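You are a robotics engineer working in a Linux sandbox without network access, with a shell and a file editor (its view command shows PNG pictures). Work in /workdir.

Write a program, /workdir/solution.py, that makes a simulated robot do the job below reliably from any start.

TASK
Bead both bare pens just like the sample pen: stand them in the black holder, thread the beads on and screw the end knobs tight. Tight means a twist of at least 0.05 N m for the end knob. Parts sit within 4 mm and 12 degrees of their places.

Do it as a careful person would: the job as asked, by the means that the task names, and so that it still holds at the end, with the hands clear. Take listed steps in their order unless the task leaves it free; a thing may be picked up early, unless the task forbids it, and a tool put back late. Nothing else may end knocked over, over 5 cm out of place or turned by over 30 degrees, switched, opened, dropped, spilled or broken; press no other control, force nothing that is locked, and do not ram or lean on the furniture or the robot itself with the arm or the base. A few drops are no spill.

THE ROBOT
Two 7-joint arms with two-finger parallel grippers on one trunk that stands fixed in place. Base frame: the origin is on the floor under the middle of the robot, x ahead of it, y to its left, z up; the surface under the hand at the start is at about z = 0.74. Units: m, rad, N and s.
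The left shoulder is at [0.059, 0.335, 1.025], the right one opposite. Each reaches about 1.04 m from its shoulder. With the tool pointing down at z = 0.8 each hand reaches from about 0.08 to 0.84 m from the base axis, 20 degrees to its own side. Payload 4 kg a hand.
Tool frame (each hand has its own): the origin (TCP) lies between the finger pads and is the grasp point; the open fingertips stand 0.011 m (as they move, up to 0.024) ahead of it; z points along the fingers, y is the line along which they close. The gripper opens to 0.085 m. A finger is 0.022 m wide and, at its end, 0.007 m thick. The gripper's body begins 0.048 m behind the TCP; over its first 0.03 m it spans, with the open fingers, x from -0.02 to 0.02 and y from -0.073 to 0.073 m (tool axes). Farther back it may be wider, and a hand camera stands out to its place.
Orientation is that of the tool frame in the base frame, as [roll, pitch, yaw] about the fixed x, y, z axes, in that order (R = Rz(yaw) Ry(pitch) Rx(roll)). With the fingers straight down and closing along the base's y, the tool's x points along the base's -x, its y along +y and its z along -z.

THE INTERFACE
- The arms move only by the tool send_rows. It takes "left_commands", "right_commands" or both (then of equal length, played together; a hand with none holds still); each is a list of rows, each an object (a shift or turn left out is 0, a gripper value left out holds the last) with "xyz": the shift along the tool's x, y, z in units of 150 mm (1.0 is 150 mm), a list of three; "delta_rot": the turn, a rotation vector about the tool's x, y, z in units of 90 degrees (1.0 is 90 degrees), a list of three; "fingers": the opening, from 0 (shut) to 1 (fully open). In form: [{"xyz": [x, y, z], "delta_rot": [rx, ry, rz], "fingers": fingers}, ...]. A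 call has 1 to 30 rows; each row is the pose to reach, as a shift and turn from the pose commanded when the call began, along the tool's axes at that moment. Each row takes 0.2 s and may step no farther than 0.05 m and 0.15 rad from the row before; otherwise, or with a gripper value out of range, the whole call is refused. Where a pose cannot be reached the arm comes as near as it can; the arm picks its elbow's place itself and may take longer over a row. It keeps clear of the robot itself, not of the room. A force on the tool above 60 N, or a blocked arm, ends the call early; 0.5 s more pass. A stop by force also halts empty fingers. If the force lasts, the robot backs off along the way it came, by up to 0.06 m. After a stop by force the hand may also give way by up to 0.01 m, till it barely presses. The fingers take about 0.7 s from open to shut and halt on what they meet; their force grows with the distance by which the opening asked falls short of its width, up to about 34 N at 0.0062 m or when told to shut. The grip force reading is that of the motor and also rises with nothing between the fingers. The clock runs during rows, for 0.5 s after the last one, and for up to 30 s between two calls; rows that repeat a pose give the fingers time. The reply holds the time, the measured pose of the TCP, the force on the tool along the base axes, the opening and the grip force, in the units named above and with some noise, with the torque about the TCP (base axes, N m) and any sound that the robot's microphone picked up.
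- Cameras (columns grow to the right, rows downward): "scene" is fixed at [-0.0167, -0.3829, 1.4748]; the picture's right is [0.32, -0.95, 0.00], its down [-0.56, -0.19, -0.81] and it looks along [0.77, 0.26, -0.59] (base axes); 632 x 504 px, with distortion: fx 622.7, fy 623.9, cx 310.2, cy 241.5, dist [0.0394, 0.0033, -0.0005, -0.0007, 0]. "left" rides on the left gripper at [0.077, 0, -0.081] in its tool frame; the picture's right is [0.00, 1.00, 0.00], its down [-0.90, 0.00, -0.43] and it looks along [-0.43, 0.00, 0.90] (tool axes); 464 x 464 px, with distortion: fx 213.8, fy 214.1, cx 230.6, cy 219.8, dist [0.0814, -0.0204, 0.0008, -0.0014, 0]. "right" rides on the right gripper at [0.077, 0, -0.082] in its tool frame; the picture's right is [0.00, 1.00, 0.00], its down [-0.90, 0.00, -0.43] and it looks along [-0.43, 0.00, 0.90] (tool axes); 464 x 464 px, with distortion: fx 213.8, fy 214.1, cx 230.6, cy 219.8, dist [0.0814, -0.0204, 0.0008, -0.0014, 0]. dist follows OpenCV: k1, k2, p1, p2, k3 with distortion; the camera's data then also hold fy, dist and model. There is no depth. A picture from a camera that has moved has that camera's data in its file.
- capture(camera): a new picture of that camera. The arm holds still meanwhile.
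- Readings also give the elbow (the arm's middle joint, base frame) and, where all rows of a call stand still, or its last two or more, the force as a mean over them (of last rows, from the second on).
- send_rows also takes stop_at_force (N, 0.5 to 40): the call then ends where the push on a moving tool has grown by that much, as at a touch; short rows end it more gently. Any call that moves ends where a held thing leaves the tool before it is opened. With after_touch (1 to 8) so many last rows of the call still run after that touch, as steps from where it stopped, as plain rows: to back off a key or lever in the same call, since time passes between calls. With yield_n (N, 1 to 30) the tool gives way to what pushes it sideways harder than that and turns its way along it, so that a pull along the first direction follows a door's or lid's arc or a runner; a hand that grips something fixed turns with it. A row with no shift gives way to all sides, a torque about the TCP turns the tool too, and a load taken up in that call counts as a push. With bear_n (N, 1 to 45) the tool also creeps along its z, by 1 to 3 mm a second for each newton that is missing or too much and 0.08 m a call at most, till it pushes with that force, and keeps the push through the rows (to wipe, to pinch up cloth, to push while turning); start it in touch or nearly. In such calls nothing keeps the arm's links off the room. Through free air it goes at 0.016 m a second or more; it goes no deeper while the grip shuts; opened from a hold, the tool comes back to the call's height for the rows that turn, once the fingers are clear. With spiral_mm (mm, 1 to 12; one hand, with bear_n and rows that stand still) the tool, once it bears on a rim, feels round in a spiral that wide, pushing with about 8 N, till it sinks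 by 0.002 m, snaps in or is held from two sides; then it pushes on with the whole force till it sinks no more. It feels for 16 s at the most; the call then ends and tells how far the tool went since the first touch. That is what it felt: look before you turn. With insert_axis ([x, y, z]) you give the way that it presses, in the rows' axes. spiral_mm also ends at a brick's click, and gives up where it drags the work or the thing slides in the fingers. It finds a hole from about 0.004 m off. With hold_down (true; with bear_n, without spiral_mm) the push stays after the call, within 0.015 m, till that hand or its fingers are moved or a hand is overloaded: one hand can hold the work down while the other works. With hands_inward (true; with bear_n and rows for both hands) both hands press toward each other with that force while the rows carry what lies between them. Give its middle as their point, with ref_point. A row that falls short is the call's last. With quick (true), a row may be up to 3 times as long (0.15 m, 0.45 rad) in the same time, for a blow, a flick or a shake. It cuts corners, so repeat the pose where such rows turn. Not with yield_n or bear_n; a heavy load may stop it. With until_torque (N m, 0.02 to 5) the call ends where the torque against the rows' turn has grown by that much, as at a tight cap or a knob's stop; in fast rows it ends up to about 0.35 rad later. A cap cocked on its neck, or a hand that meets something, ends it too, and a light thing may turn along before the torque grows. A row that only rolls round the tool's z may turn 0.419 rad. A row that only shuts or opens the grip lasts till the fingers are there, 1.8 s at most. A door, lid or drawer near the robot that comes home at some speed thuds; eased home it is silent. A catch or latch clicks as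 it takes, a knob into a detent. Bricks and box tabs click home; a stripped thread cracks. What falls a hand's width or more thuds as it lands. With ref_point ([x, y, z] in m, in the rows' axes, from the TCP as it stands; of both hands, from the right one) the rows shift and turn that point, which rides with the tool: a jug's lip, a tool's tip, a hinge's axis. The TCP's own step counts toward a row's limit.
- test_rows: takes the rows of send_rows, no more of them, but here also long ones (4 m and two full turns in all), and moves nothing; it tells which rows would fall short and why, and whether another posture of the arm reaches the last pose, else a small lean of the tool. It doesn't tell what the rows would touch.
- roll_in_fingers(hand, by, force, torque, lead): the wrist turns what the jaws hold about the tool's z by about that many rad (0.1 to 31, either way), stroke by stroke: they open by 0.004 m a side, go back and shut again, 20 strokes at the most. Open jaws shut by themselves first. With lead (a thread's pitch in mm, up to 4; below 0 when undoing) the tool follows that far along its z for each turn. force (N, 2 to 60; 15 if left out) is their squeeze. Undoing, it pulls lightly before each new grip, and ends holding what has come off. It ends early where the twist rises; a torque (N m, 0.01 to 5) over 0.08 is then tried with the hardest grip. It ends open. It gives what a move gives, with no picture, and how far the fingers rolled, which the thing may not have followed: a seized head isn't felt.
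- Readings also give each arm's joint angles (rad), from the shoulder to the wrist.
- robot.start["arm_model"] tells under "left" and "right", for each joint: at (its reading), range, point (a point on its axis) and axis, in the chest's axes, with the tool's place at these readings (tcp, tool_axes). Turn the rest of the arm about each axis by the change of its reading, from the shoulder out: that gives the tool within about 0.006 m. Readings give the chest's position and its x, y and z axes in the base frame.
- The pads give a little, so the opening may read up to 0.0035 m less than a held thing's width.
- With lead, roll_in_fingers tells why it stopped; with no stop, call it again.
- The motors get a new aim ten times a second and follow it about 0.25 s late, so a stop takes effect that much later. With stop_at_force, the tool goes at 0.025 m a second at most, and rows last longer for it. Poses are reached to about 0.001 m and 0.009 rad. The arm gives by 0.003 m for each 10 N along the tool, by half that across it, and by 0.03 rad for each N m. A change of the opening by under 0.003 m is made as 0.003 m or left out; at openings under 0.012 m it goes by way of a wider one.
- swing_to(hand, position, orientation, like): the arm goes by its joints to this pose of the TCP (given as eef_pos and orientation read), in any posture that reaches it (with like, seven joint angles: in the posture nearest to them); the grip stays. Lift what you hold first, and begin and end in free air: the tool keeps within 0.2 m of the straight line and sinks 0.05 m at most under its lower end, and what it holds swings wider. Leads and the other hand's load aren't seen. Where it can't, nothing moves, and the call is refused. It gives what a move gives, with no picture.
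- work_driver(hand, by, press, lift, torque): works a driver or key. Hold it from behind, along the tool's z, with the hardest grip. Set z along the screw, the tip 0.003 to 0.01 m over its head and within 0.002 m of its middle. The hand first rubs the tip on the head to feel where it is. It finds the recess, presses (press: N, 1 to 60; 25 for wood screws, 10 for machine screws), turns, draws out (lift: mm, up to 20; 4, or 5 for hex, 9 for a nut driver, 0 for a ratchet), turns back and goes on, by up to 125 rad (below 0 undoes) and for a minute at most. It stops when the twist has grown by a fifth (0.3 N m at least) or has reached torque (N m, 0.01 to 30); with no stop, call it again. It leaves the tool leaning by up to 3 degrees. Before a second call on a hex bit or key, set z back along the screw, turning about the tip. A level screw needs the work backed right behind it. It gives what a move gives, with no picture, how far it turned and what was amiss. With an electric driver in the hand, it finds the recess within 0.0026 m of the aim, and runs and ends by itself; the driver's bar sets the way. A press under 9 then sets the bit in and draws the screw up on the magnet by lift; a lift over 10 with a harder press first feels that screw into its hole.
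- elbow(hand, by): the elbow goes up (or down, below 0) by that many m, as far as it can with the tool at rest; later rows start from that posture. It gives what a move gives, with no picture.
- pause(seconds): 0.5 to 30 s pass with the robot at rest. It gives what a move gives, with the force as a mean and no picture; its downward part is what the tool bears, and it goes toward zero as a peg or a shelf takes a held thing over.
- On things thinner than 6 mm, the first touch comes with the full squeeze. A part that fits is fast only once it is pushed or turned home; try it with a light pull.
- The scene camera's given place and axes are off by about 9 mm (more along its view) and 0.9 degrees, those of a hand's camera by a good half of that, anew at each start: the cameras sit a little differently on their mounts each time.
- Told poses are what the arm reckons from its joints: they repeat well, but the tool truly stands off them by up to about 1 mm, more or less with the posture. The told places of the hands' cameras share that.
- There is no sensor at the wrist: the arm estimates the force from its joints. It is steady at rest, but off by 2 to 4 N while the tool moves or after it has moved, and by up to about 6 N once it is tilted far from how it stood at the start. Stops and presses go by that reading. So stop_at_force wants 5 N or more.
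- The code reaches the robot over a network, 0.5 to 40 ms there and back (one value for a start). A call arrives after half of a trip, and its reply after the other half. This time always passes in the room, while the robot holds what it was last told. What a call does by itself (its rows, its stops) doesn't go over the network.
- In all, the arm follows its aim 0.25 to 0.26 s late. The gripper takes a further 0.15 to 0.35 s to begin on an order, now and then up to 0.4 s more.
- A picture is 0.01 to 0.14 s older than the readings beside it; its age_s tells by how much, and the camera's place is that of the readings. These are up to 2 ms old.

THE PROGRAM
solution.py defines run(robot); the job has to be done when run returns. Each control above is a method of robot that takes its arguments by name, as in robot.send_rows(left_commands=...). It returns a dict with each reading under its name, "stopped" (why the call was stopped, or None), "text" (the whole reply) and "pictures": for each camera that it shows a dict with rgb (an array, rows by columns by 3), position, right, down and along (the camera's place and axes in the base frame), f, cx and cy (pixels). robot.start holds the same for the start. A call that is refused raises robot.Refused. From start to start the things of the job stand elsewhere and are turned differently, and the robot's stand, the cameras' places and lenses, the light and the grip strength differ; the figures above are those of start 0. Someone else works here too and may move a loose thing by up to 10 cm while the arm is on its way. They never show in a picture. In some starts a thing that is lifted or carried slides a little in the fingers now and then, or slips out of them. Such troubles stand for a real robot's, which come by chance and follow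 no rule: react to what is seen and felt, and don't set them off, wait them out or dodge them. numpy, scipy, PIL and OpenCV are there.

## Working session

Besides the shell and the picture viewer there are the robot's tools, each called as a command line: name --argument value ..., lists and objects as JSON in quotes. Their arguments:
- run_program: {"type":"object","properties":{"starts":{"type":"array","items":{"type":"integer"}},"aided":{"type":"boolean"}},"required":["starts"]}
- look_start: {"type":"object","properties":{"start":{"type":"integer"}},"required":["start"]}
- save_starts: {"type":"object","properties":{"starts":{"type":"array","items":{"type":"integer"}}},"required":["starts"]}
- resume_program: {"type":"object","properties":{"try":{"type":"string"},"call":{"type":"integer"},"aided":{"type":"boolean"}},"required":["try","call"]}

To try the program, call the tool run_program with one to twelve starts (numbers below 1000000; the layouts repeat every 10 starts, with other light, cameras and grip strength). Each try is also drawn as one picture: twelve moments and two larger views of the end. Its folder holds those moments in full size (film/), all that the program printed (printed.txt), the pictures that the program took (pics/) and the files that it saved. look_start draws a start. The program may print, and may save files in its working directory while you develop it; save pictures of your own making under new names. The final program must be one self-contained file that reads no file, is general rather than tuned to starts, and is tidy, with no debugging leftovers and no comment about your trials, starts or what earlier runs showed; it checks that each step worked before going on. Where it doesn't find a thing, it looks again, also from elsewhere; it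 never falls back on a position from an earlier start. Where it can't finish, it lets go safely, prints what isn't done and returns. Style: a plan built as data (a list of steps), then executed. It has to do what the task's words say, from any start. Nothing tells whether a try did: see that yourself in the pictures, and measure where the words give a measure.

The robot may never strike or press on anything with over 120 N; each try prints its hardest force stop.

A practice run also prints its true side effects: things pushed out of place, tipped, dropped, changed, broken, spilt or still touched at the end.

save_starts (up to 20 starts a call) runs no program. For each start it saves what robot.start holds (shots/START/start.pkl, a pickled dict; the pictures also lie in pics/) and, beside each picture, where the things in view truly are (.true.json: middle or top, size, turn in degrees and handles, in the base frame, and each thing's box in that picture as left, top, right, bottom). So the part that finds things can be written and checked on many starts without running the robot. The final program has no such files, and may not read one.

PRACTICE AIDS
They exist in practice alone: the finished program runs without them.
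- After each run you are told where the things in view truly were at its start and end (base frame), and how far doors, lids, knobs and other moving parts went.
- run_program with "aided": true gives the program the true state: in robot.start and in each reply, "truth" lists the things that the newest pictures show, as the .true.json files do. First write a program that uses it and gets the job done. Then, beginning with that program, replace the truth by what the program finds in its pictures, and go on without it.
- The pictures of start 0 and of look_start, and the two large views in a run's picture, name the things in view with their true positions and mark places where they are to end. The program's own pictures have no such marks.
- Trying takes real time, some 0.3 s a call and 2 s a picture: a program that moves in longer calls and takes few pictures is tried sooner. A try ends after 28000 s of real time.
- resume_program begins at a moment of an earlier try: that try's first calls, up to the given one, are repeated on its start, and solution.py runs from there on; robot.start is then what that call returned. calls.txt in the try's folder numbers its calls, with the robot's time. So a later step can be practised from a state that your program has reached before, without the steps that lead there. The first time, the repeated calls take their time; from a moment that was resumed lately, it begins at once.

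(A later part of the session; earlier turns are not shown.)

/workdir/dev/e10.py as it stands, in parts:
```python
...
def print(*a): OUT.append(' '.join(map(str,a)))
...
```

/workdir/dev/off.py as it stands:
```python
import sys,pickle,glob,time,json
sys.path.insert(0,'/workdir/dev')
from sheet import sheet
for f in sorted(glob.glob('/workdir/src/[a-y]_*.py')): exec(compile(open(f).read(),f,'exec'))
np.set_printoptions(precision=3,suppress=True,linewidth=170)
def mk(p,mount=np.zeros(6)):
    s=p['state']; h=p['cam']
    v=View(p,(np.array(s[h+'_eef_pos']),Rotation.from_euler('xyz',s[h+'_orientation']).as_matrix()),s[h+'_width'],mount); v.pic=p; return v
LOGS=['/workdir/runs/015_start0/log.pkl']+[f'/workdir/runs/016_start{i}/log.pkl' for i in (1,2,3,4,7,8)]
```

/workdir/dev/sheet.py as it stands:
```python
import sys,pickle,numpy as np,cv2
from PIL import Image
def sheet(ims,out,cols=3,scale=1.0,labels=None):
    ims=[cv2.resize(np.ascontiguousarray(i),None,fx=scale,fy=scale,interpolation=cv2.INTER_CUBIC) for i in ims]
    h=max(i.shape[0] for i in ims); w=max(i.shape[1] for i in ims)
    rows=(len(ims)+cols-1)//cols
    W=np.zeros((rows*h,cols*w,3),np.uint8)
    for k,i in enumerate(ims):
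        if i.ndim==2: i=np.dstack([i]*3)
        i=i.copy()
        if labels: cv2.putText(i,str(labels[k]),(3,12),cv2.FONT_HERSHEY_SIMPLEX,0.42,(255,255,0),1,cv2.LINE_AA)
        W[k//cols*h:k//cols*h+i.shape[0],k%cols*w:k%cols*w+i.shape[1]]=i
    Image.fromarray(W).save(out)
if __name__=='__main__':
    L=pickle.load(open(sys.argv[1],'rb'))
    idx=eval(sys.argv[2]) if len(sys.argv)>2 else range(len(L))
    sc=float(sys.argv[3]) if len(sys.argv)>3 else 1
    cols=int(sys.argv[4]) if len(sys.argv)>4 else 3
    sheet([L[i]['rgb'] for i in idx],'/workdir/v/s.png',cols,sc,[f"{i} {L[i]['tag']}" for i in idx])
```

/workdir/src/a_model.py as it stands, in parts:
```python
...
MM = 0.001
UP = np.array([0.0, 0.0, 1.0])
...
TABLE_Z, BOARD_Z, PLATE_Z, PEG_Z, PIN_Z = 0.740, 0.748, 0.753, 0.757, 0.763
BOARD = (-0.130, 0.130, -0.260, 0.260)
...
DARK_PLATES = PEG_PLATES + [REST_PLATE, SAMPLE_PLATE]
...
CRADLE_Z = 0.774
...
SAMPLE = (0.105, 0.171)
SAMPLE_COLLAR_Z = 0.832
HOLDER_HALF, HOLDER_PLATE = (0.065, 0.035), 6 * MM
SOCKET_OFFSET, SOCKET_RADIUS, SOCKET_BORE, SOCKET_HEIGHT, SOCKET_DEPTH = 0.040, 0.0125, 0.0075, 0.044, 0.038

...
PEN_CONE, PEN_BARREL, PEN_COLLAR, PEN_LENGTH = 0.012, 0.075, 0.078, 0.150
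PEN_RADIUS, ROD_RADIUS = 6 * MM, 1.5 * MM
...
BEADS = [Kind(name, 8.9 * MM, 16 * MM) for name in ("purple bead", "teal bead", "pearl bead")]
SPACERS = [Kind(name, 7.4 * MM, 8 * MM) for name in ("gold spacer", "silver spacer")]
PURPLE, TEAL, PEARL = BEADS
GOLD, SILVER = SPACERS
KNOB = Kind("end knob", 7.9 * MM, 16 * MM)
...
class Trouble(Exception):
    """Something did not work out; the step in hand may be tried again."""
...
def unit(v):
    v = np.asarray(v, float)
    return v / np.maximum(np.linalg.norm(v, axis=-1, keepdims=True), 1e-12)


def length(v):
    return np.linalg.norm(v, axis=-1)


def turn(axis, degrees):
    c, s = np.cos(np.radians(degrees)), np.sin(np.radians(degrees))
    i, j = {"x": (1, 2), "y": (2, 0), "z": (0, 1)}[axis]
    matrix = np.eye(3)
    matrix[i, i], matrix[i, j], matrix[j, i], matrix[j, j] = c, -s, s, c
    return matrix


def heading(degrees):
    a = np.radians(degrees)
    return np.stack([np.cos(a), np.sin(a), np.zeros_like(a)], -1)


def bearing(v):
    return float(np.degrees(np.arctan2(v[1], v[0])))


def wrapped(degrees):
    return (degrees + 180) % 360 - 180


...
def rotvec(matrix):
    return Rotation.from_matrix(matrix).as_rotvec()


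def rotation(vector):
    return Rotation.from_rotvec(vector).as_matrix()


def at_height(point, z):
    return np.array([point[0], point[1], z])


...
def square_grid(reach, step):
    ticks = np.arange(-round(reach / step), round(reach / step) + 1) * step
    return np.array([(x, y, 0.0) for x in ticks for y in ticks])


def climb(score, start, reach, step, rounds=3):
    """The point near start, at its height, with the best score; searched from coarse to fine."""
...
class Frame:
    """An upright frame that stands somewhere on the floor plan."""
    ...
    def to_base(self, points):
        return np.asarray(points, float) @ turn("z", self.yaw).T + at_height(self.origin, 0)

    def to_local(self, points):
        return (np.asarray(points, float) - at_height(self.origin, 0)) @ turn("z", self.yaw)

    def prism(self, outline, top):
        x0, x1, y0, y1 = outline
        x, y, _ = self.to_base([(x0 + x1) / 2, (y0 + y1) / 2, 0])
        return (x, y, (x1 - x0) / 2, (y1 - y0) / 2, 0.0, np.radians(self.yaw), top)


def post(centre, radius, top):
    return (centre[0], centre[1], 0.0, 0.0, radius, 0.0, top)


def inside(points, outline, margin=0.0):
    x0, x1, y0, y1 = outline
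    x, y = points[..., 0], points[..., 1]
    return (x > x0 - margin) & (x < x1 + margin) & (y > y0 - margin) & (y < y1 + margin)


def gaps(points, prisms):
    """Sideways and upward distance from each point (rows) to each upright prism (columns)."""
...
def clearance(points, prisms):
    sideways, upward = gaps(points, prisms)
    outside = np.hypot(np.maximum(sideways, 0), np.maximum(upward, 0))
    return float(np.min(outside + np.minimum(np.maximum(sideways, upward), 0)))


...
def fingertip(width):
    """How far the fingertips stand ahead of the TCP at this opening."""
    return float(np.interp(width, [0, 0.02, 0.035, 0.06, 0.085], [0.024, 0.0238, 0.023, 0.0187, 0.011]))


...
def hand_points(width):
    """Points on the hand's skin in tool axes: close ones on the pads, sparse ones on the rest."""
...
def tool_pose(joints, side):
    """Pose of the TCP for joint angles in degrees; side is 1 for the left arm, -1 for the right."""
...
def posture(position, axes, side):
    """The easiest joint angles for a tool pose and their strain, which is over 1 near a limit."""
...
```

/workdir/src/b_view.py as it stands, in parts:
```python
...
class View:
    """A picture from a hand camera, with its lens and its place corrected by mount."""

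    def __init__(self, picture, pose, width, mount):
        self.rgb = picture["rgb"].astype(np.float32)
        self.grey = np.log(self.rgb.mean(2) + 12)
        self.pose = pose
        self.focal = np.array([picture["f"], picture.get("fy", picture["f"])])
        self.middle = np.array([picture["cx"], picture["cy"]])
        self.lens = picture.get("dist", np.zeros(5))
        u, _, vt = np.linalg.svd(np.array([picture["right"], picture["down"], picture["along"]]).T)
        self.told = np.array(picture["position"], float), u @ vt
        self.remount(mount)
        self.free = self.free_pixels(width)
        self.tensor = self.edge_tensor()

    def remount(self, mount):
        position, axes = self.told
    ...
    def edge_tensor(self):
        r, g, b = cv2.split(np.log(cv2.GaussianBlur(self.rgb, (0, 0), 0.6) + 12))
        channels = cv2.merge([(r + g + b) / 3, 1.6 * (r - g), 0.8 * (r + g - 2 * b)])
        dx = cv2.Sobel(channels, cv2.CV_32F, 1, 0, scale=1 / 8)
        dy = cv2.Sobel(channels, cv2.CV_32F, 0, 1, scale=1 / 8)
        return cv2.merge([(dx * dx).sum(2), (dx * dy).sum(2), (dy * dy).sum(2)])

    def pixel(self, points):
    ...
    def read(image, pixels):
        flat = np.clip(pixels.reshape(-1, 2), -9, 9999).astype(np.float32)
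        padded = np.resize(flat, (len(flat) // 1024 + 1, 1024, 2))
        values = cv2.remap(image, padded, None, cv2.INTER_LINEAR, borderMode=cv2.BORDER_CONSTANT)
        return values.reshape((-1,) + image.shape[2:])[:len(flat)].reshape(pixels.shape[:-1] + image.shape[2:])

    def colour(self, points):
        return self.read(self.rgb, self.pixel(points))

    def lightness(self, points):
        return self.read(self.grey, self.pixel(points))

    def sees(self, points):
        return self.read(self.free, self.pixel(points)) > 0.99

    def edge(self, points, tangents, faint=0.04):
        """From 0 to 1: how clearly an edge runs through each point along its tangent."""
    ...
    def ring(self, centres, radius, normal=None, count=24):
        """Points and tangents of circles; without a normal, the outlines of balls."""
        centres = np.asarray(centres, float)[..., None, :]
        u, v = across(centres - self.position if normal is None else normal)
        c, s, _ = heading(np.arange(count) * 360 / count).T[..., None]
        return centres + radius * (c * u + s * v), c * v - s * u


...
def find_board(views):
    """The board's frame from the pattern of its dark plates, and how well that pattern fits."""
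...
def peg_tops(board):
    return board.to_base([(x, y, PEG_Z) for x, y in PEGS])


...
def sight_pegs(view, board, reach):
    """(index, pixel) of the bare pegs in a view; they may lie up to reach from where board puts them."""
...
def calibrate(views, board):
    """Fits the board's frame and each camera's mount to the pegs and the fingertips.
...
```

View /workdir/v/s.png

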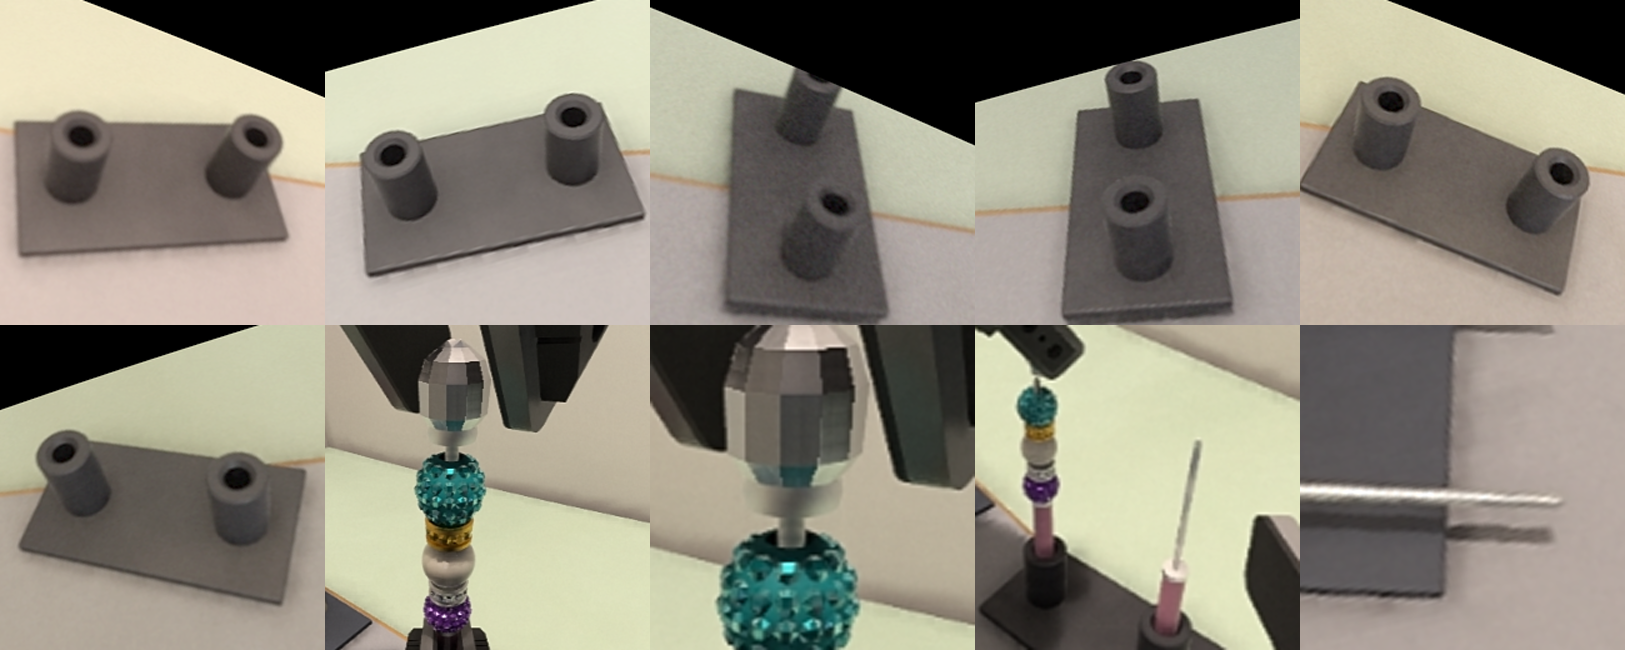

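```bash
cd /workdir; cat > src/c_find.py <<'E'

# ---------------------------------------------------------------- finding things

# Tints are (log red / green, log blue / green) after the white balance.
TINTS = {PURPLE: (0.53, 0.77), TEAL: (-0.92, 0.04), PEARL: (0.0, -0.04), GOLD: (0.17, -0.68), SILVER: (-0.02, 0.0)}
BARREL_TINT = (0.28, 0.13)
SIGHT_RANGE = 0.33


@dataclass
class Part:
    kind: Kind
    centre: np.ndarray
    score: float
    axis: np.ndarray = None


@dataclass
class LyingPen:
    tip: np.ndarray
    axis: np.ndarray

    def point(self, distance):
        return self.tip + np.asarray(distance)[..., None] * self.axis


def floor_plan(board, cell):
    """A grid over the work area: its cells in the board's frame and in the base frame."""
    local = np.stack(np.meshgrid(np.arange(-0.26, 0.28, cell), np.arange(-0.5, 0.5, cell), [0.0], indexing="ij"), -1)[:, :, 0]
    return local, board.to_base(local)


def ground(board, point):
    local = board.to_local(point)
    if any(inside(local, plate) for plate in DARK_PLATES):
        return PLATE_Z
    return BOARD_Z if inside(local, BOARD) else TABLE_Z


def consensus(views, points, measure, doubt=0.5):
    """Mean of measure(view, points) over the views that see each point; few views count for less."""
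    total, count = 0.0, np.zeros(len(points))
    for view in views:
        seen = view.sees(points) & (length(points - view.position) < SIGHT_RANGE)
        if seen.any():
            values = measure(view, points[seen])
            spread = np.zeros((len(points),) + values.shape[1:])
            spread[seen] = values
            total, count = total + spread, count + seen
    if not count.any():
        return count
    return (total.T / (count + doubt)).T


def roundness(views, centres, radius, normal=None, count=24):
    """How well an outline of this radius shows all the way round each centre."""
    edges = consensus(views, centres, lambda view, c: view.edge(*view.ring(c, radius, normal, count)))
    return np.sort(edges, 1)[:, :count * 5 // 8].mean(1) if edges.ndim == 2 else edges


def peak_in_space(score, start, reach, heights):
    """The best point near start among several heights."""
    found = [climb(score, at_height(start, z), reach, reach / 2, rounds=2) for z in heights]
    return max(found, key=lambda f: f[1])


def face(view, centre, radius):
    """Points over the side of a round thing that faces the camera."""
    return np.vstack([view.ring(centre, share * radius, count=16)[0] for share in (0.25, 0.5, 0.72)])


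def tint_of(views, centre, radius):
    tints = [np.median(view.tint(face(view, centre, radius)), 0) for view in views if view.sees(centre)]
    return np.median(tints, 0) if tints else np.full(2, np.inf)


def sparkle(views, centre):
    """How busy a thing's face is: next to nothing for a pearl."""
    levels = [np.percentile(view.roughness(face(view, centre, PEARL.radius)), 30) for view in views if view.sees(centre)]
    return float(np.median(levels))


def find_round_things(views, board):
    """(centre, roundness) of everything of about a bead's size, the roundest first."""
    local, cells = floor_plan(board, 2 * MM)
    on_plate = [np.any([inside(local, plate, margin) for plate in DARK_PLATES], 0) for margin in (0, 4 * MM)]
    levels = [(TABLE_Z, ~inside(local, BOARD)), (BOARD_Z, inside(local, BOARD, 4 * MM) & ~on_plate[0]), (PLATE_Z, on_plate[1])]
    scores = np.zeros((len(levels),) + local.shape[:2])
    for score, (z, region) in zip(scores, levels):
        score[region] = roundness(views, cells[region] + (z + 8 * MM) * UP, 8.2 * MM, count=16)
    best = scores.max(0)
    things = []
    for i, j in np.argwhere((best == ndimage.maximum_filter(best, 7)) & (best > 0.05)):
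        heights = levels[np.argmax(scores[:, i, j])][0] + np.array([4, 8, 12]) * MM
        points = (cells[i, j] + square_grid(2 * MM, MM)[:, None] + heights[:, None] * UP).reshape(-1, 3)
        values = np.maximum(roundness(views, points, KNOB.radius), roundness(views, points, PEARL.radius))
        things.append((points[np.argmax(values)], float(values.max())))
    return sorted(things, key=lambda thing: -thing[1])


def bare_pegs(views, board):
    """The pegs that show their own pale top in most views."""
    sightings = [index for view in views for index, _ in sight_pegs(view, board, 3 * MM)]
    return [peg for index, peg in enumerate(peg_tops(board)) if sightings.count(index) >= 2]


def find_sockets(views, board):
    """The middles of the two socket mouths, or None: first the dark plate, then the rims."""
    cell = 3 * MM
    local, cells = floor_plan(board, cell)
    points = (cells + (BOARD_Z + HOLDER_PLATE) * UP).reshape(-1, 3)
    dark = consensus(views, points, lambda view, p: view.darkness(p), 0.1).reshape(local.shape[:2])
    dark[np.any([inside(local, plate, 4 * MM) for plate in DARK_PLATES], 0) | (local[..., 0] < BOARD[0] - 0.04)] = 0
    window = square_grid(30 * cell, cell).reshape(61, 61, 3)
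    outline = (-HOLDER_HALF[0], HOLDER_HALF[0], -HOLDER_HALF[1], HOLDER_HALF[1])
    best = (0.45, None, None)
    for yaw in range(0, 180, 3):
        plate, rim = (inside(window @ turn("z", yaw), outline, margin) for margin in (0, 0.012))
        fit = cv2.filter2D(dark, -1, plate / plate.sum() - 0.7 * (rim & ~plate) / (rim & ~plate).sum())
        if fit.max() > best[0]:
            best = (fit.max(), cells.reshape(-1, 3)[np.argmax(fit)], board.yaw + yaw)
    if best[1] is None:
        return None
    heights = BOARD_Z + SOCKET_HEIGHT + np.arange(-10, 9, 2) * MM
    mouths = [peak_in_space(lambda c: socket_fit(views, c), best[1] + side * SOCKET_OFFSET * heading(best[2]), 8 * MM, heights)
              for side in (-1, 1)]
    sockets = np.array([mouth for mouth, _ in mouths])
    apart = length(sockets[0] - sockets[1])
    return sockets if min(fit for _, fit in mouths) > 0.08 and abs(apart - 2 * SOCKET_OFFSET) < 5 * MM else None


def socket_fit(views, mouths):
    def rims(view, centres):
        return (view.edge(*view.ring(centres, SOCKET_RADIUS, UP)) + view.edge(*view.ring(centres, SOCKET_BORE, UP))).mean(1) / 2
    return consensus(views, mouths, rims)


def shaft_edges(view, points, axis, radius):
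    """How clearly both sides of a round shaft show at points on its axis."""
    side = radius * unit(np.cross(axis, points - view.position))
    return (view.edge(points + side, axis) + view.edge(points - side, axis)) / 2


def pinkness(view, points):
    return np.exp(-(length(view.tint(points) - BARREL_TINT) / 0.17) ** 4) * (1 - view.darkness(points))


def pen_fit(views, pen):
    barrel = pen.point(np.linspace(PEN_CONE + 2 * MM, PEN_BARREL - 2 * MM, 20))
    ends = pen.point(np.r_[PEN_CONE + np.array([1, 3, -1, -3]) * MM, PEN_BARREL + np.array([-1, -3, 1, 3]) * MM])
    rod = pen.point(np.linspace(PEN_COLLAR + 5 * MM, PEN_LENGTH - 5 * MM, 12))
    return (consensus(views, barrel, lambda v, p: shaft_edges(v, p, pen.axis, PEN_RADIUS)).mean()
            + consensus(views, barrel, pinkness).mean() / 2
            + consensus(views, ends, pinkness) @ np.tile([1, 1, -1, -1], 2) / 8
            + consensus(views, rod, lambda v, p: shaft_edges(v, p, pen.axis, ROD_RADIUS)).mean())


def refit_pen(views, pen, in_height=True):
    """The pen near this one that fits the views best, and its fit."""
    middle, sideways = pen.point(0.045), unit(np.cross(UP, pen.axis))

    def moved(x):
        x = np.r_[x, 0, 0]
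        axis = unit(pen.axis + (x[2] * sideways + x[4] * UP) / 60)
        return LyingPen(middle + (x[0] * pen.axis + x[1] * sideways + x[3] * UP) * MM - 0.045 * axis, axis)

    size = 5 if in_height else 3
    x = np.zeros(size)
    for spread in (3, 1):
        fit = optimize.minimize(lambda x: -pen_fit(views, moved(x)), x, method="Nelder-Mead",
                                options={"initial_simplex": x + spread * np.eye(size + 1, size), "xatol": 0.1, "fatol": 1e-3})
        x = fit.x
    return moved(x), -fit.fun


def find_lying_pens(views, board):
    cell = 2 * MM
    _, cells = floor_plan(board, cell)
    window = square_grid(22 * cell, cell).reshape(45, 45, 3)
    half = (PEN_BARREL - PEN_CONE) / 2
    best, guess = np.zeros(cells.shape[:2]), np.zeros(cells.shape[:2] + (2,))
    for z in (TABLE_Z + PEN_RADIUS, BOARD_Z + PEN_RADIUS, PIN_Z, CRADLE_Z - 2 * MM):
        pink = consensus(views, (cells + z * UP).reshape(-1, 3), pinkness).reshape(best.shape)
        for yaw in range(0, 180, 5):
            bar = inside(window @ turn("z", yaw), (-half, half, -4.5 * MM, 4.5 * MM))
            fit = cv2.filter2D(pink, -1, bar / bar.sum())
            guess[fit > best], best = (z, yaw), np.maximum(best, fit)
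    pens = []
    for i, j in np.argwhere((best == ndimage.maximum_filter(best, 11)) & (best > 0.35)):
        middle, yaw = at_height(cells[i, j], guess[i, j, 0]), board.yaw + guess[i, j, 1]
        ways = [LyingPen(middle - (PEN_CONE + half) * axis, axis) for axis in (heading(yaw), -heading(yaw))]
        pen, fit = max((refit_pen(views, way) for way in ways), key=lambda f: f[1])
        if fit > 0.7 and all(length(pen.point(0.045) - other.point(0.045)) > 0.011 for other in pens):
            pens.append(pen)
    return pens


def read_order(views, board):
    """The beads and spacers of the sample pen from its collar up: the order whose colours fit best."""
    def misfit(order):
        tops = SAMPLE_COLLAR_Z + np.cumsum([kind.height for kind in order])
        return sum(length(tint_of(views, board.to_base([*SAMPLE, top - kind.height / 2]), kind.height / 3) - TINTS[kind])
                   for kind, top in zip(order, tops))

    orders = [[a, s, b, t, c] for a, b, c in itertools.permutations(BEADS) for s, t in itertools.permutations(SPACERS)]
    best, second = sorted(orders, key=misfit)[:2]
    if not misfit(best) < 0.7 * misfit(second):
        raise Trouble("the sample pen's beads cannot be told apart")
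    return best

E
python3 - <<'E'
s=open('/workdir/src/b_view.py').read()
s=s.replace('''        self.tensor = self.edge_tensor()
''','''        self.tensor = self.edge_tensor()
        self.white, self.light = np.zeros(2), np.percentile(self.grey[self.free > 0], 85)
''')
s=s.replace('''    def sees(self''','''    def tint(self, points):
        r, g, b = np.moveaxis(np.log(self.colour(points) + 12), -1, 0)
        return np.stack([r - g, b - g], -1) - self.white

    def darkness(self, points):
        """From 0 to 1: how much darker than the light parts of the picture."""
        return np.clip((self.light - self.lightness(points) - 0.45) / 0.35, 0, 1)

    def roughness(self, points):
        tensor = self.read(self.tensor, self.pixel(points))
        return np.sqrt(tensor[..., 0] + tensor[..., 2])

    def sees(self''')
s+='''
def white_balance(views, board):
    """The tint of the grey board and plates in one camera."""
    local, cells = floor_plan(board, 0.01)
    points = cells[inside(local, BOARD, -0.01)] + BOARD_Z * UP
    return np.median(np.vstack([view.tint(points[view.sees(points)]) for view in views]), 0)

'''
open('/workdir/src/b_view.py','w').write(s)
s=open('/workdir/src/a_model.py').read()
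s=s.replace("0.040, 0.0125, 0.0075,","0.040, 0.0125, 0.0066,")
open('/workdir/src/a_model.py','w').write(s)
E
cat >> dev/off.py <<'E'
def load(f,tags=('sv',)):
    C=pickle.load(open('/workdir/dev/cals.pkl','rb')); L=pickle.load(open(f,'rb')); o,yaw,m=C[f]; b=Frame(o,yaw); V=[]
    for k,h in enumerate(('left','right')):
        W=[mk(p,m[k]) for p in L if p['cam']==h and p['tag'].startswith('sv')]; w=white_balance(W,b)
        W=[mk(p,m[k]) for p in L if p['cam']==h and p['tag'].startswith(tags)]
        for v in W: v.white=w
        V+=W
    seen={}
    for p in L:
        for x in p['state'].get('truth',[]): seen[(x['name'],)+tuple(np.round(x['centre'],2))]=x
    return b,V,list(seen.values())
def crop(v,c,half=0.016,n=130):
    d=unit(c-v.position); u=unit(np.cross(d,[1,0,0.0])); w=np.cross(d,u); t=np.linspace(-half,half,n)
    uv=v.pixel(c+t[None,:,None]*u+t[:,None,None]*w).astype(np.float32)
    return cv2.remap(v.rgb.astype(np.uint8),uv[...,0],uv[...,1],cv2.INTER_CUBIC)
E
cat > dev/t12.py <<'E'
exec(open('/workdir/dev/off.py').read())
import collections
R=collections.defaultdict(list)
for f in LOGS:
    b,V,T=load(f); t=time.time(); s=find_sockets(V,b); t1=time.time()-t
    h=[x for x in T if x['name']=='pen holder'][0]
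    print(f[-16:-8],V[0].white,V[-1].white,'holder',(s.mean(0)-h['centre'])*1000,round(bearing(s[1]-s[0])),h['yaw'],length(s[1]-s[0]).round(4),s[:,2],socket_fit(V,s),round(t1,1))
    t=time.time(); P=find_lying_pens(V,b)
    for p in P:
        e=min([p.point(0.075)-x['centre'] for x in T if x['name']=='bare pen'],key=length); print('   pen',e*1000,p.axis,round(pen_fit(V,p),2),round(pen_fit(V,LyingPen(p.point(0.087),-p.axis)),2),round(time.time()-t,1),tint_of(V,p.point(0.04),0.005))
    try: print('  ',[k.name for k in read_order([v for v in V if v.pic['cam']=='left'][:1],b)])
    except Trouble as e: print(e)
    bp=bare_pegs(V,b); print('   bare',len(bp))
    for c,sc in find_round_things(V,b):
        x=min([x for x in T if x['size'][2]<0.017 and x['size'][0]<0.02],key=lambda x:length((c-x['centre'])[:2]))
        n=x['name'] if length((c-x['centre'])[:2])<0.004 else 'peg' if length((np.array(bp)-c)[:,:2]).min()<0.004 else 'holder' if length((s-c)[:,:2]).min()<0.045 else 'none'
        W=[v for v in V if length(v.position-c)<0.3]
        if not any(v.sees(c) for v in W): continue
        R[n].append([sc,*tint_of(W,c,0.008),sparkle(W,c),consensus(W,c[None],lambda v,p:v.darkness(face(v,p[0],0.008)).mean(keepdims=True),0)[0]])
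for n in R: print(n,len(R[n]),np.min(R[n],0),np.max(R[n],0))
E
python3 dev/t12.py
```

```text
5_start0 [ 0.131 -0.063] [ 0.064 -0.037] holder [-0.756  0.013 21.   ] 99 100.0 0.0798 [0.792 0.79 ] [0.513 0.474] 0.4
   pen [-1.052 -0.067  2.775] [-0.018 -0.999 -0.035] 1.94 1.37 9.7 [0.293 0.106]
   pen [-0.663 -0.521  2.834] [-0.008 -0.999 -0.032] 1.88 1.34 9.8 [0.279 0.109]
the sample pen's beads cannot be told apart
   bare 11
6_start1 [ 0.126 -0.069] [ 0.092 -0.062] holder [-0.125 -0.236 23.   ] 107 -72.0 0.0796 [0.794 0.792] [0.406 0.424] 0.4
   pen [ 0.766 -0.791  3.132] [-0.   -1.   -0.03] 1.92 1.31 9.1 [0.296 0.109]
   pen [ 1.075 -1.219  3.451] [-0.007 -0.999 -0.052] 1.88 1.3 9.1 [0.303 0.108]
the sample pen's beads cannot be told apart
   bare 11
6_start2 [ 0.061 -0.016] [ 0.062 -0.021] holder [ 3.24   0.085 19.   ] 3 2.0 0.0806 [0.794 0.784] [0.297 0.297] 0.4
   pen [-0.682 -0.862  2.578] [ 0.001 -0.999 -0.042] 1.94 1.34 9.5 [0.316 0.107]
   pen [-0.93  -0.632  1.501] [ 0.009 -1.    -0.029] 1.91 1.33 9.6 [0.314 0.107]
the sample pen's beads cannot be told apart
   bare 11
6_start3 [ 0.062 -0.03 ] [ 0.065 -0.036] holder [ 0.209  1.169 22.   ] 74 73.0 0.0792 [0.792 0.792] [0.35  0.423] 0.5
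   pen [0.524 0.132 3.579] [-0.056 -0.997 -0.046] 2.0 1.34 9.2 [0.288 0.101]
   pen [ 0.284 -0.711  3.383] [-0.051 -0.998 -0.049] 1.99 1.34 9.2 [0.285 0.109]
   ['purple bead', 'silver spacer', 'pearl bead', 'gold spacer', 'teal bead']
   bare 10
6_start4 [ 0.1   -0.078] [ 0.072 -0.086] holder [-4.022  0.901 26.   ] 75 -107.0 0.079 [0.794 0.798] [0.321 0.369] 0.4
   pen [-0.066  1.169  3.568] [ 0.008 -1.    -0.012] 1.94 1.29 9.6 [0.279 0.112]
   pen [-0.548 -0.128  3.388] [ 0.011 -1.    -0.025] 1.88 1.26 9.6 [0.291 0.12 ]
   ['purple bead', 'silver spacer', 'pearl bead', 'gold spacer', 'teal bead']
   bare 11
6_start7 [ 0.069 -0.02 ] [0.052 0.009] holder [-1.134  0.977 20.   ] 1 -179.0 0.08 [0.79 0.79] [0.443 0.48 ] 0.4
   pen [-1.264 -1.138  1.909] [ 0.044 -0.998 -0.042] 2.05 1.39 8.7 [0.325 0.106]
   pen [-1.449 -0.909  2.11 ] [ 0.05  -0.998 -0.032] 2.01 1.39 8.7 [0.322 0.11 ]
the sample pen's beads cannot be told apart
   bare 11
6_start8 [ 0.073 -0.064] [ 0.057 -0.059] holder [ 1.187 -1.595 20.   ] 101 102.0 0.0797 [0.79 0.79] [0.41 0.4 ] 0.4
   pen [-0.368 -2.088  3.043] [ 0.001 -0.999 -0.04 ] 1.98 1.35 8.4 [0.308 0.11 ]
   pen [-0.553 -0.965  3.071] [ 0.001 -1.    -0.026] 1.99 1.36 8.4 [0.309 0.111]
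   ['purple bead', 'silver spacer', 'pearl bead', 'gold spacer', 'teal bead']
   bare 10
gold spacer 14 [ 0.568  0.125 -0.772  0.145  0.167] [ 0.646  0.196 -0.639  0.22   0.292]
pearl bead 14 [ 0.304 -0.009 -0.087  0.028  0.002] [ 0.621  0.024 -0.044  0.078  0.145]
purple rhinestone bead 14 [0.304 0.464 0.735 0.095 0.258] [0.614 0.548 0.81  0.141 0.643]
teal rhinestone bead 14 [ 0.358 -0.961  0.002  0.09   0.211] [ 0.58  -0.828  0.042  0.2    0.704]
silver spacer 14 [ 0.51  -0.058 -0.032  0.081  0.012] [ 0.597 -0.007 -0.003  0.125  0.109]
pink rhinestone bead 7 [0.367 0.633 0.307 0.081 0.093] [0.491 0.67  0.343 0.11  0.207]
peg 75 [ 0.176  0.016 -0.127  0.056  0.039] [ 0.481  0.051 -0.067  0.169  0.312]
blue rhinestone bead 7 [ 0.35  -0.35   0.651  0.109  0.339] [ 0.425 -0.316  0.693  0.139  0.61 ]
end knob 14 [ 0.132 -0.035 -0.052  0.037  0.   ] [ 0.365 -0.003  0.029  0.095  0.165]
holder 54 [ 0.054 -0.067 -0.134  0.009  0.432] [0.196 0.021 0.103 0.08  1.   ]
black rhinestone bead 6 [ 0.135 -0.016 -0.002  0.09   0.98 ] [0.177 0.014 0.034 0.115 0.991]
none 239 [ 0.044 -0.085 -0.174  0.007  0.   ] [0.156 0.298 0.13  0.174 1.   ]
```

```bash
cd /workdir; cat > src/d_arm.py <<'E'

# ---------------------------------------------------------------- moving the arms

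ROW_SHIFT, ROW_TURN = 0.04, 0.125
TRAVEL_MARGIN = 0.018


def raised(pose, height):
    return pose[0] + height * UP, pose[1]


def placed(points, pose):
    """Points given in tool axes, in the base frame."""
    return np.asarray(points) @ pose[1].T + pose[0]


def pose_with(point, place, axes):
    """The pose that has this point of the tool at that place."""
    return place - axes @ point, axes


def line(start, goal, step=ROW_SHIFT, pivot=np.zeros(3)):
    """Poses after start up to goal, along which the pivot goes straight."""
    a, b, swing = placed(pivot, start), placed(pivot, goal), rotvec(start[1].T @ goal[1])
    count = int(max(length(b - a) / step, length(goal[0] - start[0]) / ROW_SHIFT, length(swing) / ROW_TURN)) + 1
    return [pose_with(pivot, a + t * (b - a), start[1] @ rotation(t * swing)) for t in np.arange(1, count + 1) / count]


class Link:
    """The robot and its newest readings."""

    def __init__(self, robot):
        self.robot, self.readings = robot, dict(robot.start)

    def call(self, control, **arguments):
        try:
            reply = getattr(self.robot, control)(**arguments)
        except self.robot.Refused as refusal:
            raise Trouble(f"{control} was refused: {refusal}")
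        self.readings.update(reply)
        return reply


class Arm:
    def __init__(self, link, name, side):
        self.link, self.name, self.side = link, name, side
        self.mount, self.white = np.zeros(6), np.zeros(2)
        self.load = np.zeros((0, 3))

    def reading(self, name):
        return np.array(self.link.readings[f"{self.name}_{name}"])

    @property
    def pose(self):
        return self.reading("eef_pos"), Rotation.from_euler("xyz", self.reading("orientation")).as_matrix()

    @property
    def width(self):
        return float(self.reading("width"))

    def view(self, picture):
        return View(picture, self.pose, self.width, self.mount, self.white)

    def look(self):
        return self.view(self.link.call("capture", camera=self.name)["pictures"][self.name])

    def strain(self, *poses):
        strain = max(posture(*pose, self.side)[0] for pose in poses)
        return strain if strain < 2.5 else np.inf

    def send(self, poses, widths=None, **options):
        """Plays poses, with an opening for each or for all; tells whether a force ended it."""
        widths = widths if isinstance(widths, list) else [widths] * len(poses)
        position, axes = self.pose
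        for first in range(0, len(poses), 30):
            rows = []
            for pose, width in zip(poses[first:first + 30], widths[first:]):
                rows.append({"xyz": list((pose[0] - position) @ axes / 0.15),
                             "delta_rot": list(rotvec(axes.T @ pose[1]) / (np.pi / 2))})
                if width is not None:
                    rows[-1]["fingers"] = min(width / FULL_OPENING, 1.0)
            stopped = self.link.call("send_rows", **{f"{self.name}_commands": rows}, **options)["stopped"]
            if stopped and options and "force" in stopped:
                return True
            if stopped:
                raise Trouble(f"the {self.name} arm stopped: {stopped}")
            position, axes = pose
        return False

    def grip(self, width):
        self.send([self.pose], width)
        return self.width

    def move(self, goal, step=ROW_SHIFT, pivot=np.zeros(3), rest=0):
        self.send(line(self.pose, goal, step, pivot) + [goal] * rest)

    def feel(self, goal, step=5 * MM, force=7):
        """Goes straight toward goal till it touches something; tells whether it did."""
        return self.send(line(self.pose, goal, step), stop_at_force=force)

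    def settle(self, goal, pivot, tolerance=0.3 * MM):
        for _ in range(3):
            if length(placed(pivot, self.pose) - placed(pivot, goal)) < tolerance:
                break
            self.move(goal, rest=1)

    def way_to(self, goal):
        """Poses from here to goal: straight for a small turn, else as the joints would go."""
        start = self.pose
        if length(rotvec(start[1].T @ goal[1])) < 0.6:
            return [start] + line(start, goal)
        first, last = np.degrees(self.reading("joint angles")), posture(*goal, self.side)[1]
        if last is None:
            raise Trouble(f"the {self.name} arm cannot reach that far")
        shares = np.linspace(0, 1, 150)
        model = [tool_pose(first + t * (last - first), self.side) for t in shares]
        shift, swing = start[0] - model[0][0], rotvec(model[0][1].T @ start[1])
        way = [start]
        for t, (position, axes) in zip(shares, model):
            position = position + (1 - t) * shift
            position[2] = start[0][2] + t * (goal[0][2] - start[0][2])
            pose = position, axes @ rotation((1 - t) * swing)
            if length(pose[0] - way[-1][0]) > 0.8 * ROW_SHIFT or length(rotvec(way[-1][1].T @ pose[1])) > 0.8 * ROW_TURN:
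                way.append(pose)
        return way + [goal]

    def travel(self, goal, obstacles, width=None):
        """Goes to goal over the obstacles, leaving and arriving straight up and down where it is tight."""
        way = self.way_to(goal)
        widths = {round(self.width, 3), round(width or self.width, 3)}
        skin = np.vstack([cloud[::3] for w in widths for cloud in hand_points(w)] + [self.load])
        heights = []
        for pose in way:
            sideways, upward = gaps(placed(skin, pose), obstacles)
            heights.append(pose[0][2] + max(0, TRAVEL_MARGIN - upward[sideways < TRAVEL_MARGIN].min()))
        lifted = np.array([h > pose[0][2] for h, pose in zip(heights, way)])
        heights = np.maximum(heights, ndimage.maximum_filter1d(heights * lifted, 3))
        heights = np.minimum(np.maximum.accumulate(heights), np.maximum.accumulate(heights[::-1])[::-1])
        high = [(at_height(position, z), axes) for (position, axes), z in zip(way, heights)]
        rise = line(way[0], high[0], 0.025) + [high[0]] if high[0][0][2] > way[0][0][2] + MM else []
        cruise = [pose for a, b in zip(high, high[1:]) for pose in line(a, b)]
        descent = [high[-1]] * 2 + line(high[-1], goal, 0.025) if high[-1][0][2] > goal[0][2] + MM else []
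        rest = cruise + descent + [goal] * 2
        self.send(rise + rest, [None] * len(rise) + [width] * len(rest))
        if length(self.pose[0] - goal[0]) > 5 * MM or length(rotvec(self.pose[1].T @ goal[1])) > 0.05:
            raise Trouble(f"the {self.name} arm fell short of its goal")

E
python3 - <<'E'
s=open('/workdir/src/b_view.py').read()
s=s.replace("def __init__(self, picture, pose, width, mount):","def __init__(self, picture, pose, width, mount, white):")
s=s.replace("self.white, self.light = np.zeros(2), np.percentile","self.white, self.light = white, np.percentile")
open('/workdir/src/b_view.py','w').write(s)
s=open('/workdir/dev/off.py').read()
s=s.replace("s[h+'_width'],mount)","s[h+'_width'],mount,np.zeros(2))")
open('/workdir/dev/off.py','w').write(s)
s=open('/workdir/src/c_find.py').read()
s=s.replace('''        pen, fit = max((refit_pen(views, way) for way in ways), key=lambda f: f[1])
''','''        nearest = sorted((view for view in views if view.sees(middle)), key=lambda view: length(view.position - middle))[:4]
        pen, fit = max((refit_pen(nearest, way) for way in ways), key=lambda f: f[1])
''')
s+='''
def symmetry(views, centres, radii):
    """How clearly level circles of these radii show round each centre."""
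    return np.mean([consensus(views, centres, lambda view, c: view.edge(*view.ring(c, r, UP)).mean(1), 0) for r in radii], 0)


def middle_of(views, kind, guess, reach):
    """The middle of an upright part that is seen from above, at the height of guess, and its fit."""
    def fit(centres):
        if kind is KNOB:
            return symmetry(views, centres + 4 * MM * UP, np.linspace(1.5, 7.5, 7) * MM)
        return consensus(views, centres, lambda view, c: view.edge(*view.ring(c, kind.radius, count=32)).mean(1), 0)

    return climb(fit, guess, reach, 0.75 * MM)


def hole_contrast(view, mouths, axes):
    """How much darker a hole's mouth is than the rim round it."""
    axes = axes[..., None, :]
    inner = view.lightness(view.ring(mouths, 1.1 * MM, axes, 6)[0]).mean(-1)
    rim = view.lightness(view.ring(mouths, 3.9 * MM, axes, 12)[0])
    return np.percentile(rim, 35, axis=-1) - inner


def directions(step, lowest=-90):
    """Unit vectors about step degrees apart, from straight up to this elevation."""
    rings = [(e, np.arange(0, 360, step / max(np.cos(np.radians(e)), step / 360))) for e in np.arange(90, lowest - 1, -step)]
    return np.vstack([np.cos(np.radians(e)) * heading(a) + np.sin(np.radians(e)) * UP for e, a in rings])


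def hole_axis(views, kind, centres, lowest=0, step=4):
    """The way a bead's or spacer's hole runs, and how clearly it shows; centres has one for each view."""
    axes = directions(step, lowest)
    total, weight = np.zeros(len(axes)), np.zeros(len(axes))
    for view, centre in zip(views, centres):
        facing = axes @ unit(view.position - centre)
        share = np.clip((np.abs(facing) - 0.3) / 0.3, 0, 1)
        total += share * hole_contrast(view, centre + np.sign(facing)[:, None] * axes * (kind.height / 2 - 0.4 * MM), axes)
        weight += share
    fit = total / (weight + 0.5)
    return axes[np.argmax(fit)], float(fit.max())


def rod_fit(views, tips, socket, free):
    """How well a rod with this much of it bare shows below each of these tips."""
    axes = unit(tips - socket + SOCKET_DEPTH / 2 * UP)[:, None]
    points = tips[:, None] - axes * np.linspace(1.5 * MM, min(0.65 * free, 0.03), 12)[:, None]
    return np.mean([shaft_edges(view, points, axes, ROD_RADIUS).mean(1) for view in views], 0)

'''
open('/workdir/src/c_find.py','w').write(s)
E
cat > src/e_job.py <<'E'

# ---------------------------------------------------------------- the job

WORK_TILT = 39  # At this tilt a hand's camera stands straight over what the fingertips hold.
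HOVER = 0.035
PARKED = (0.50, 0.50, 1.00)
# Camera places for the left hand (x, y, height over the board, azimuth, tilt); the right mirrors them.
CALIBRATION = [(-0.07, 0.17, 0.29, -130, 0), (-0.06, 0.22, 0.24, -70, 15)]
SURVEY = [(-0.12, 0.33, 0.20, 0, 5), (-0.12, 0.19, 0.20, 0, 5), (-0.12, 0.05, 0.20, 0, 5), (-0.11, 0.14, 0.21, 0, 35),
          (-0.01, 0.04, 0.21, -15, 30), (-0.03, 0.15, 0.23, 25, 15), (0.0, 0.32, 0.20, 0, 25)]
WIDER_SURVEY = [(0.10, 0.06, 0.25, -15, 40), (0.10, 0.22, 0.25, 0, 40), (0.09, 0.38, 0.21, 0, 35),
                (-0.02, 0.44, 0.20, 0, 20), (-0.13, 0.44, 0.20, 0, 5)]
SPARE_PLACES = [(x, s * y) for s in (1, -1) for x in (-0.0665, -0.0095) for y in (0.1545, 0.2035)] + [(-0.0665, -0.025)]


@dataclass
class Pen:
    """A pen that is to stand in one socket of the holder, and what it carries."""
    standing: bool = False
    stack: list = field(default_factory=list)
    lean: np.ndarray = field(default_factory=lambda: np.zeros(3))


@dataclass
class Grasp:
    arm: Arm
    axes: np.ndarray
    point: np.ndarray
    opening: float

    def at(self, place, axes=None):
        return pose_with(self.point, place, self.axes if axes is None else axes)


def grip_point(tilt, depth):
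    """The point between the pads that lies this far over their lowest corner."""
    s, c = np.sin(np.radians(tilt)), np.cos(np.radians(tilt))
    x = -np.clip(tilt / 20, -1, 1) * max(PAD_HALF - depth / (abs(s) + c), 0)
    return np.array([x, 0, fingertip(0.02) - (depth - PAD_HALF * abs(s) - x * s) / c])


def cheapest(options, further_cost):
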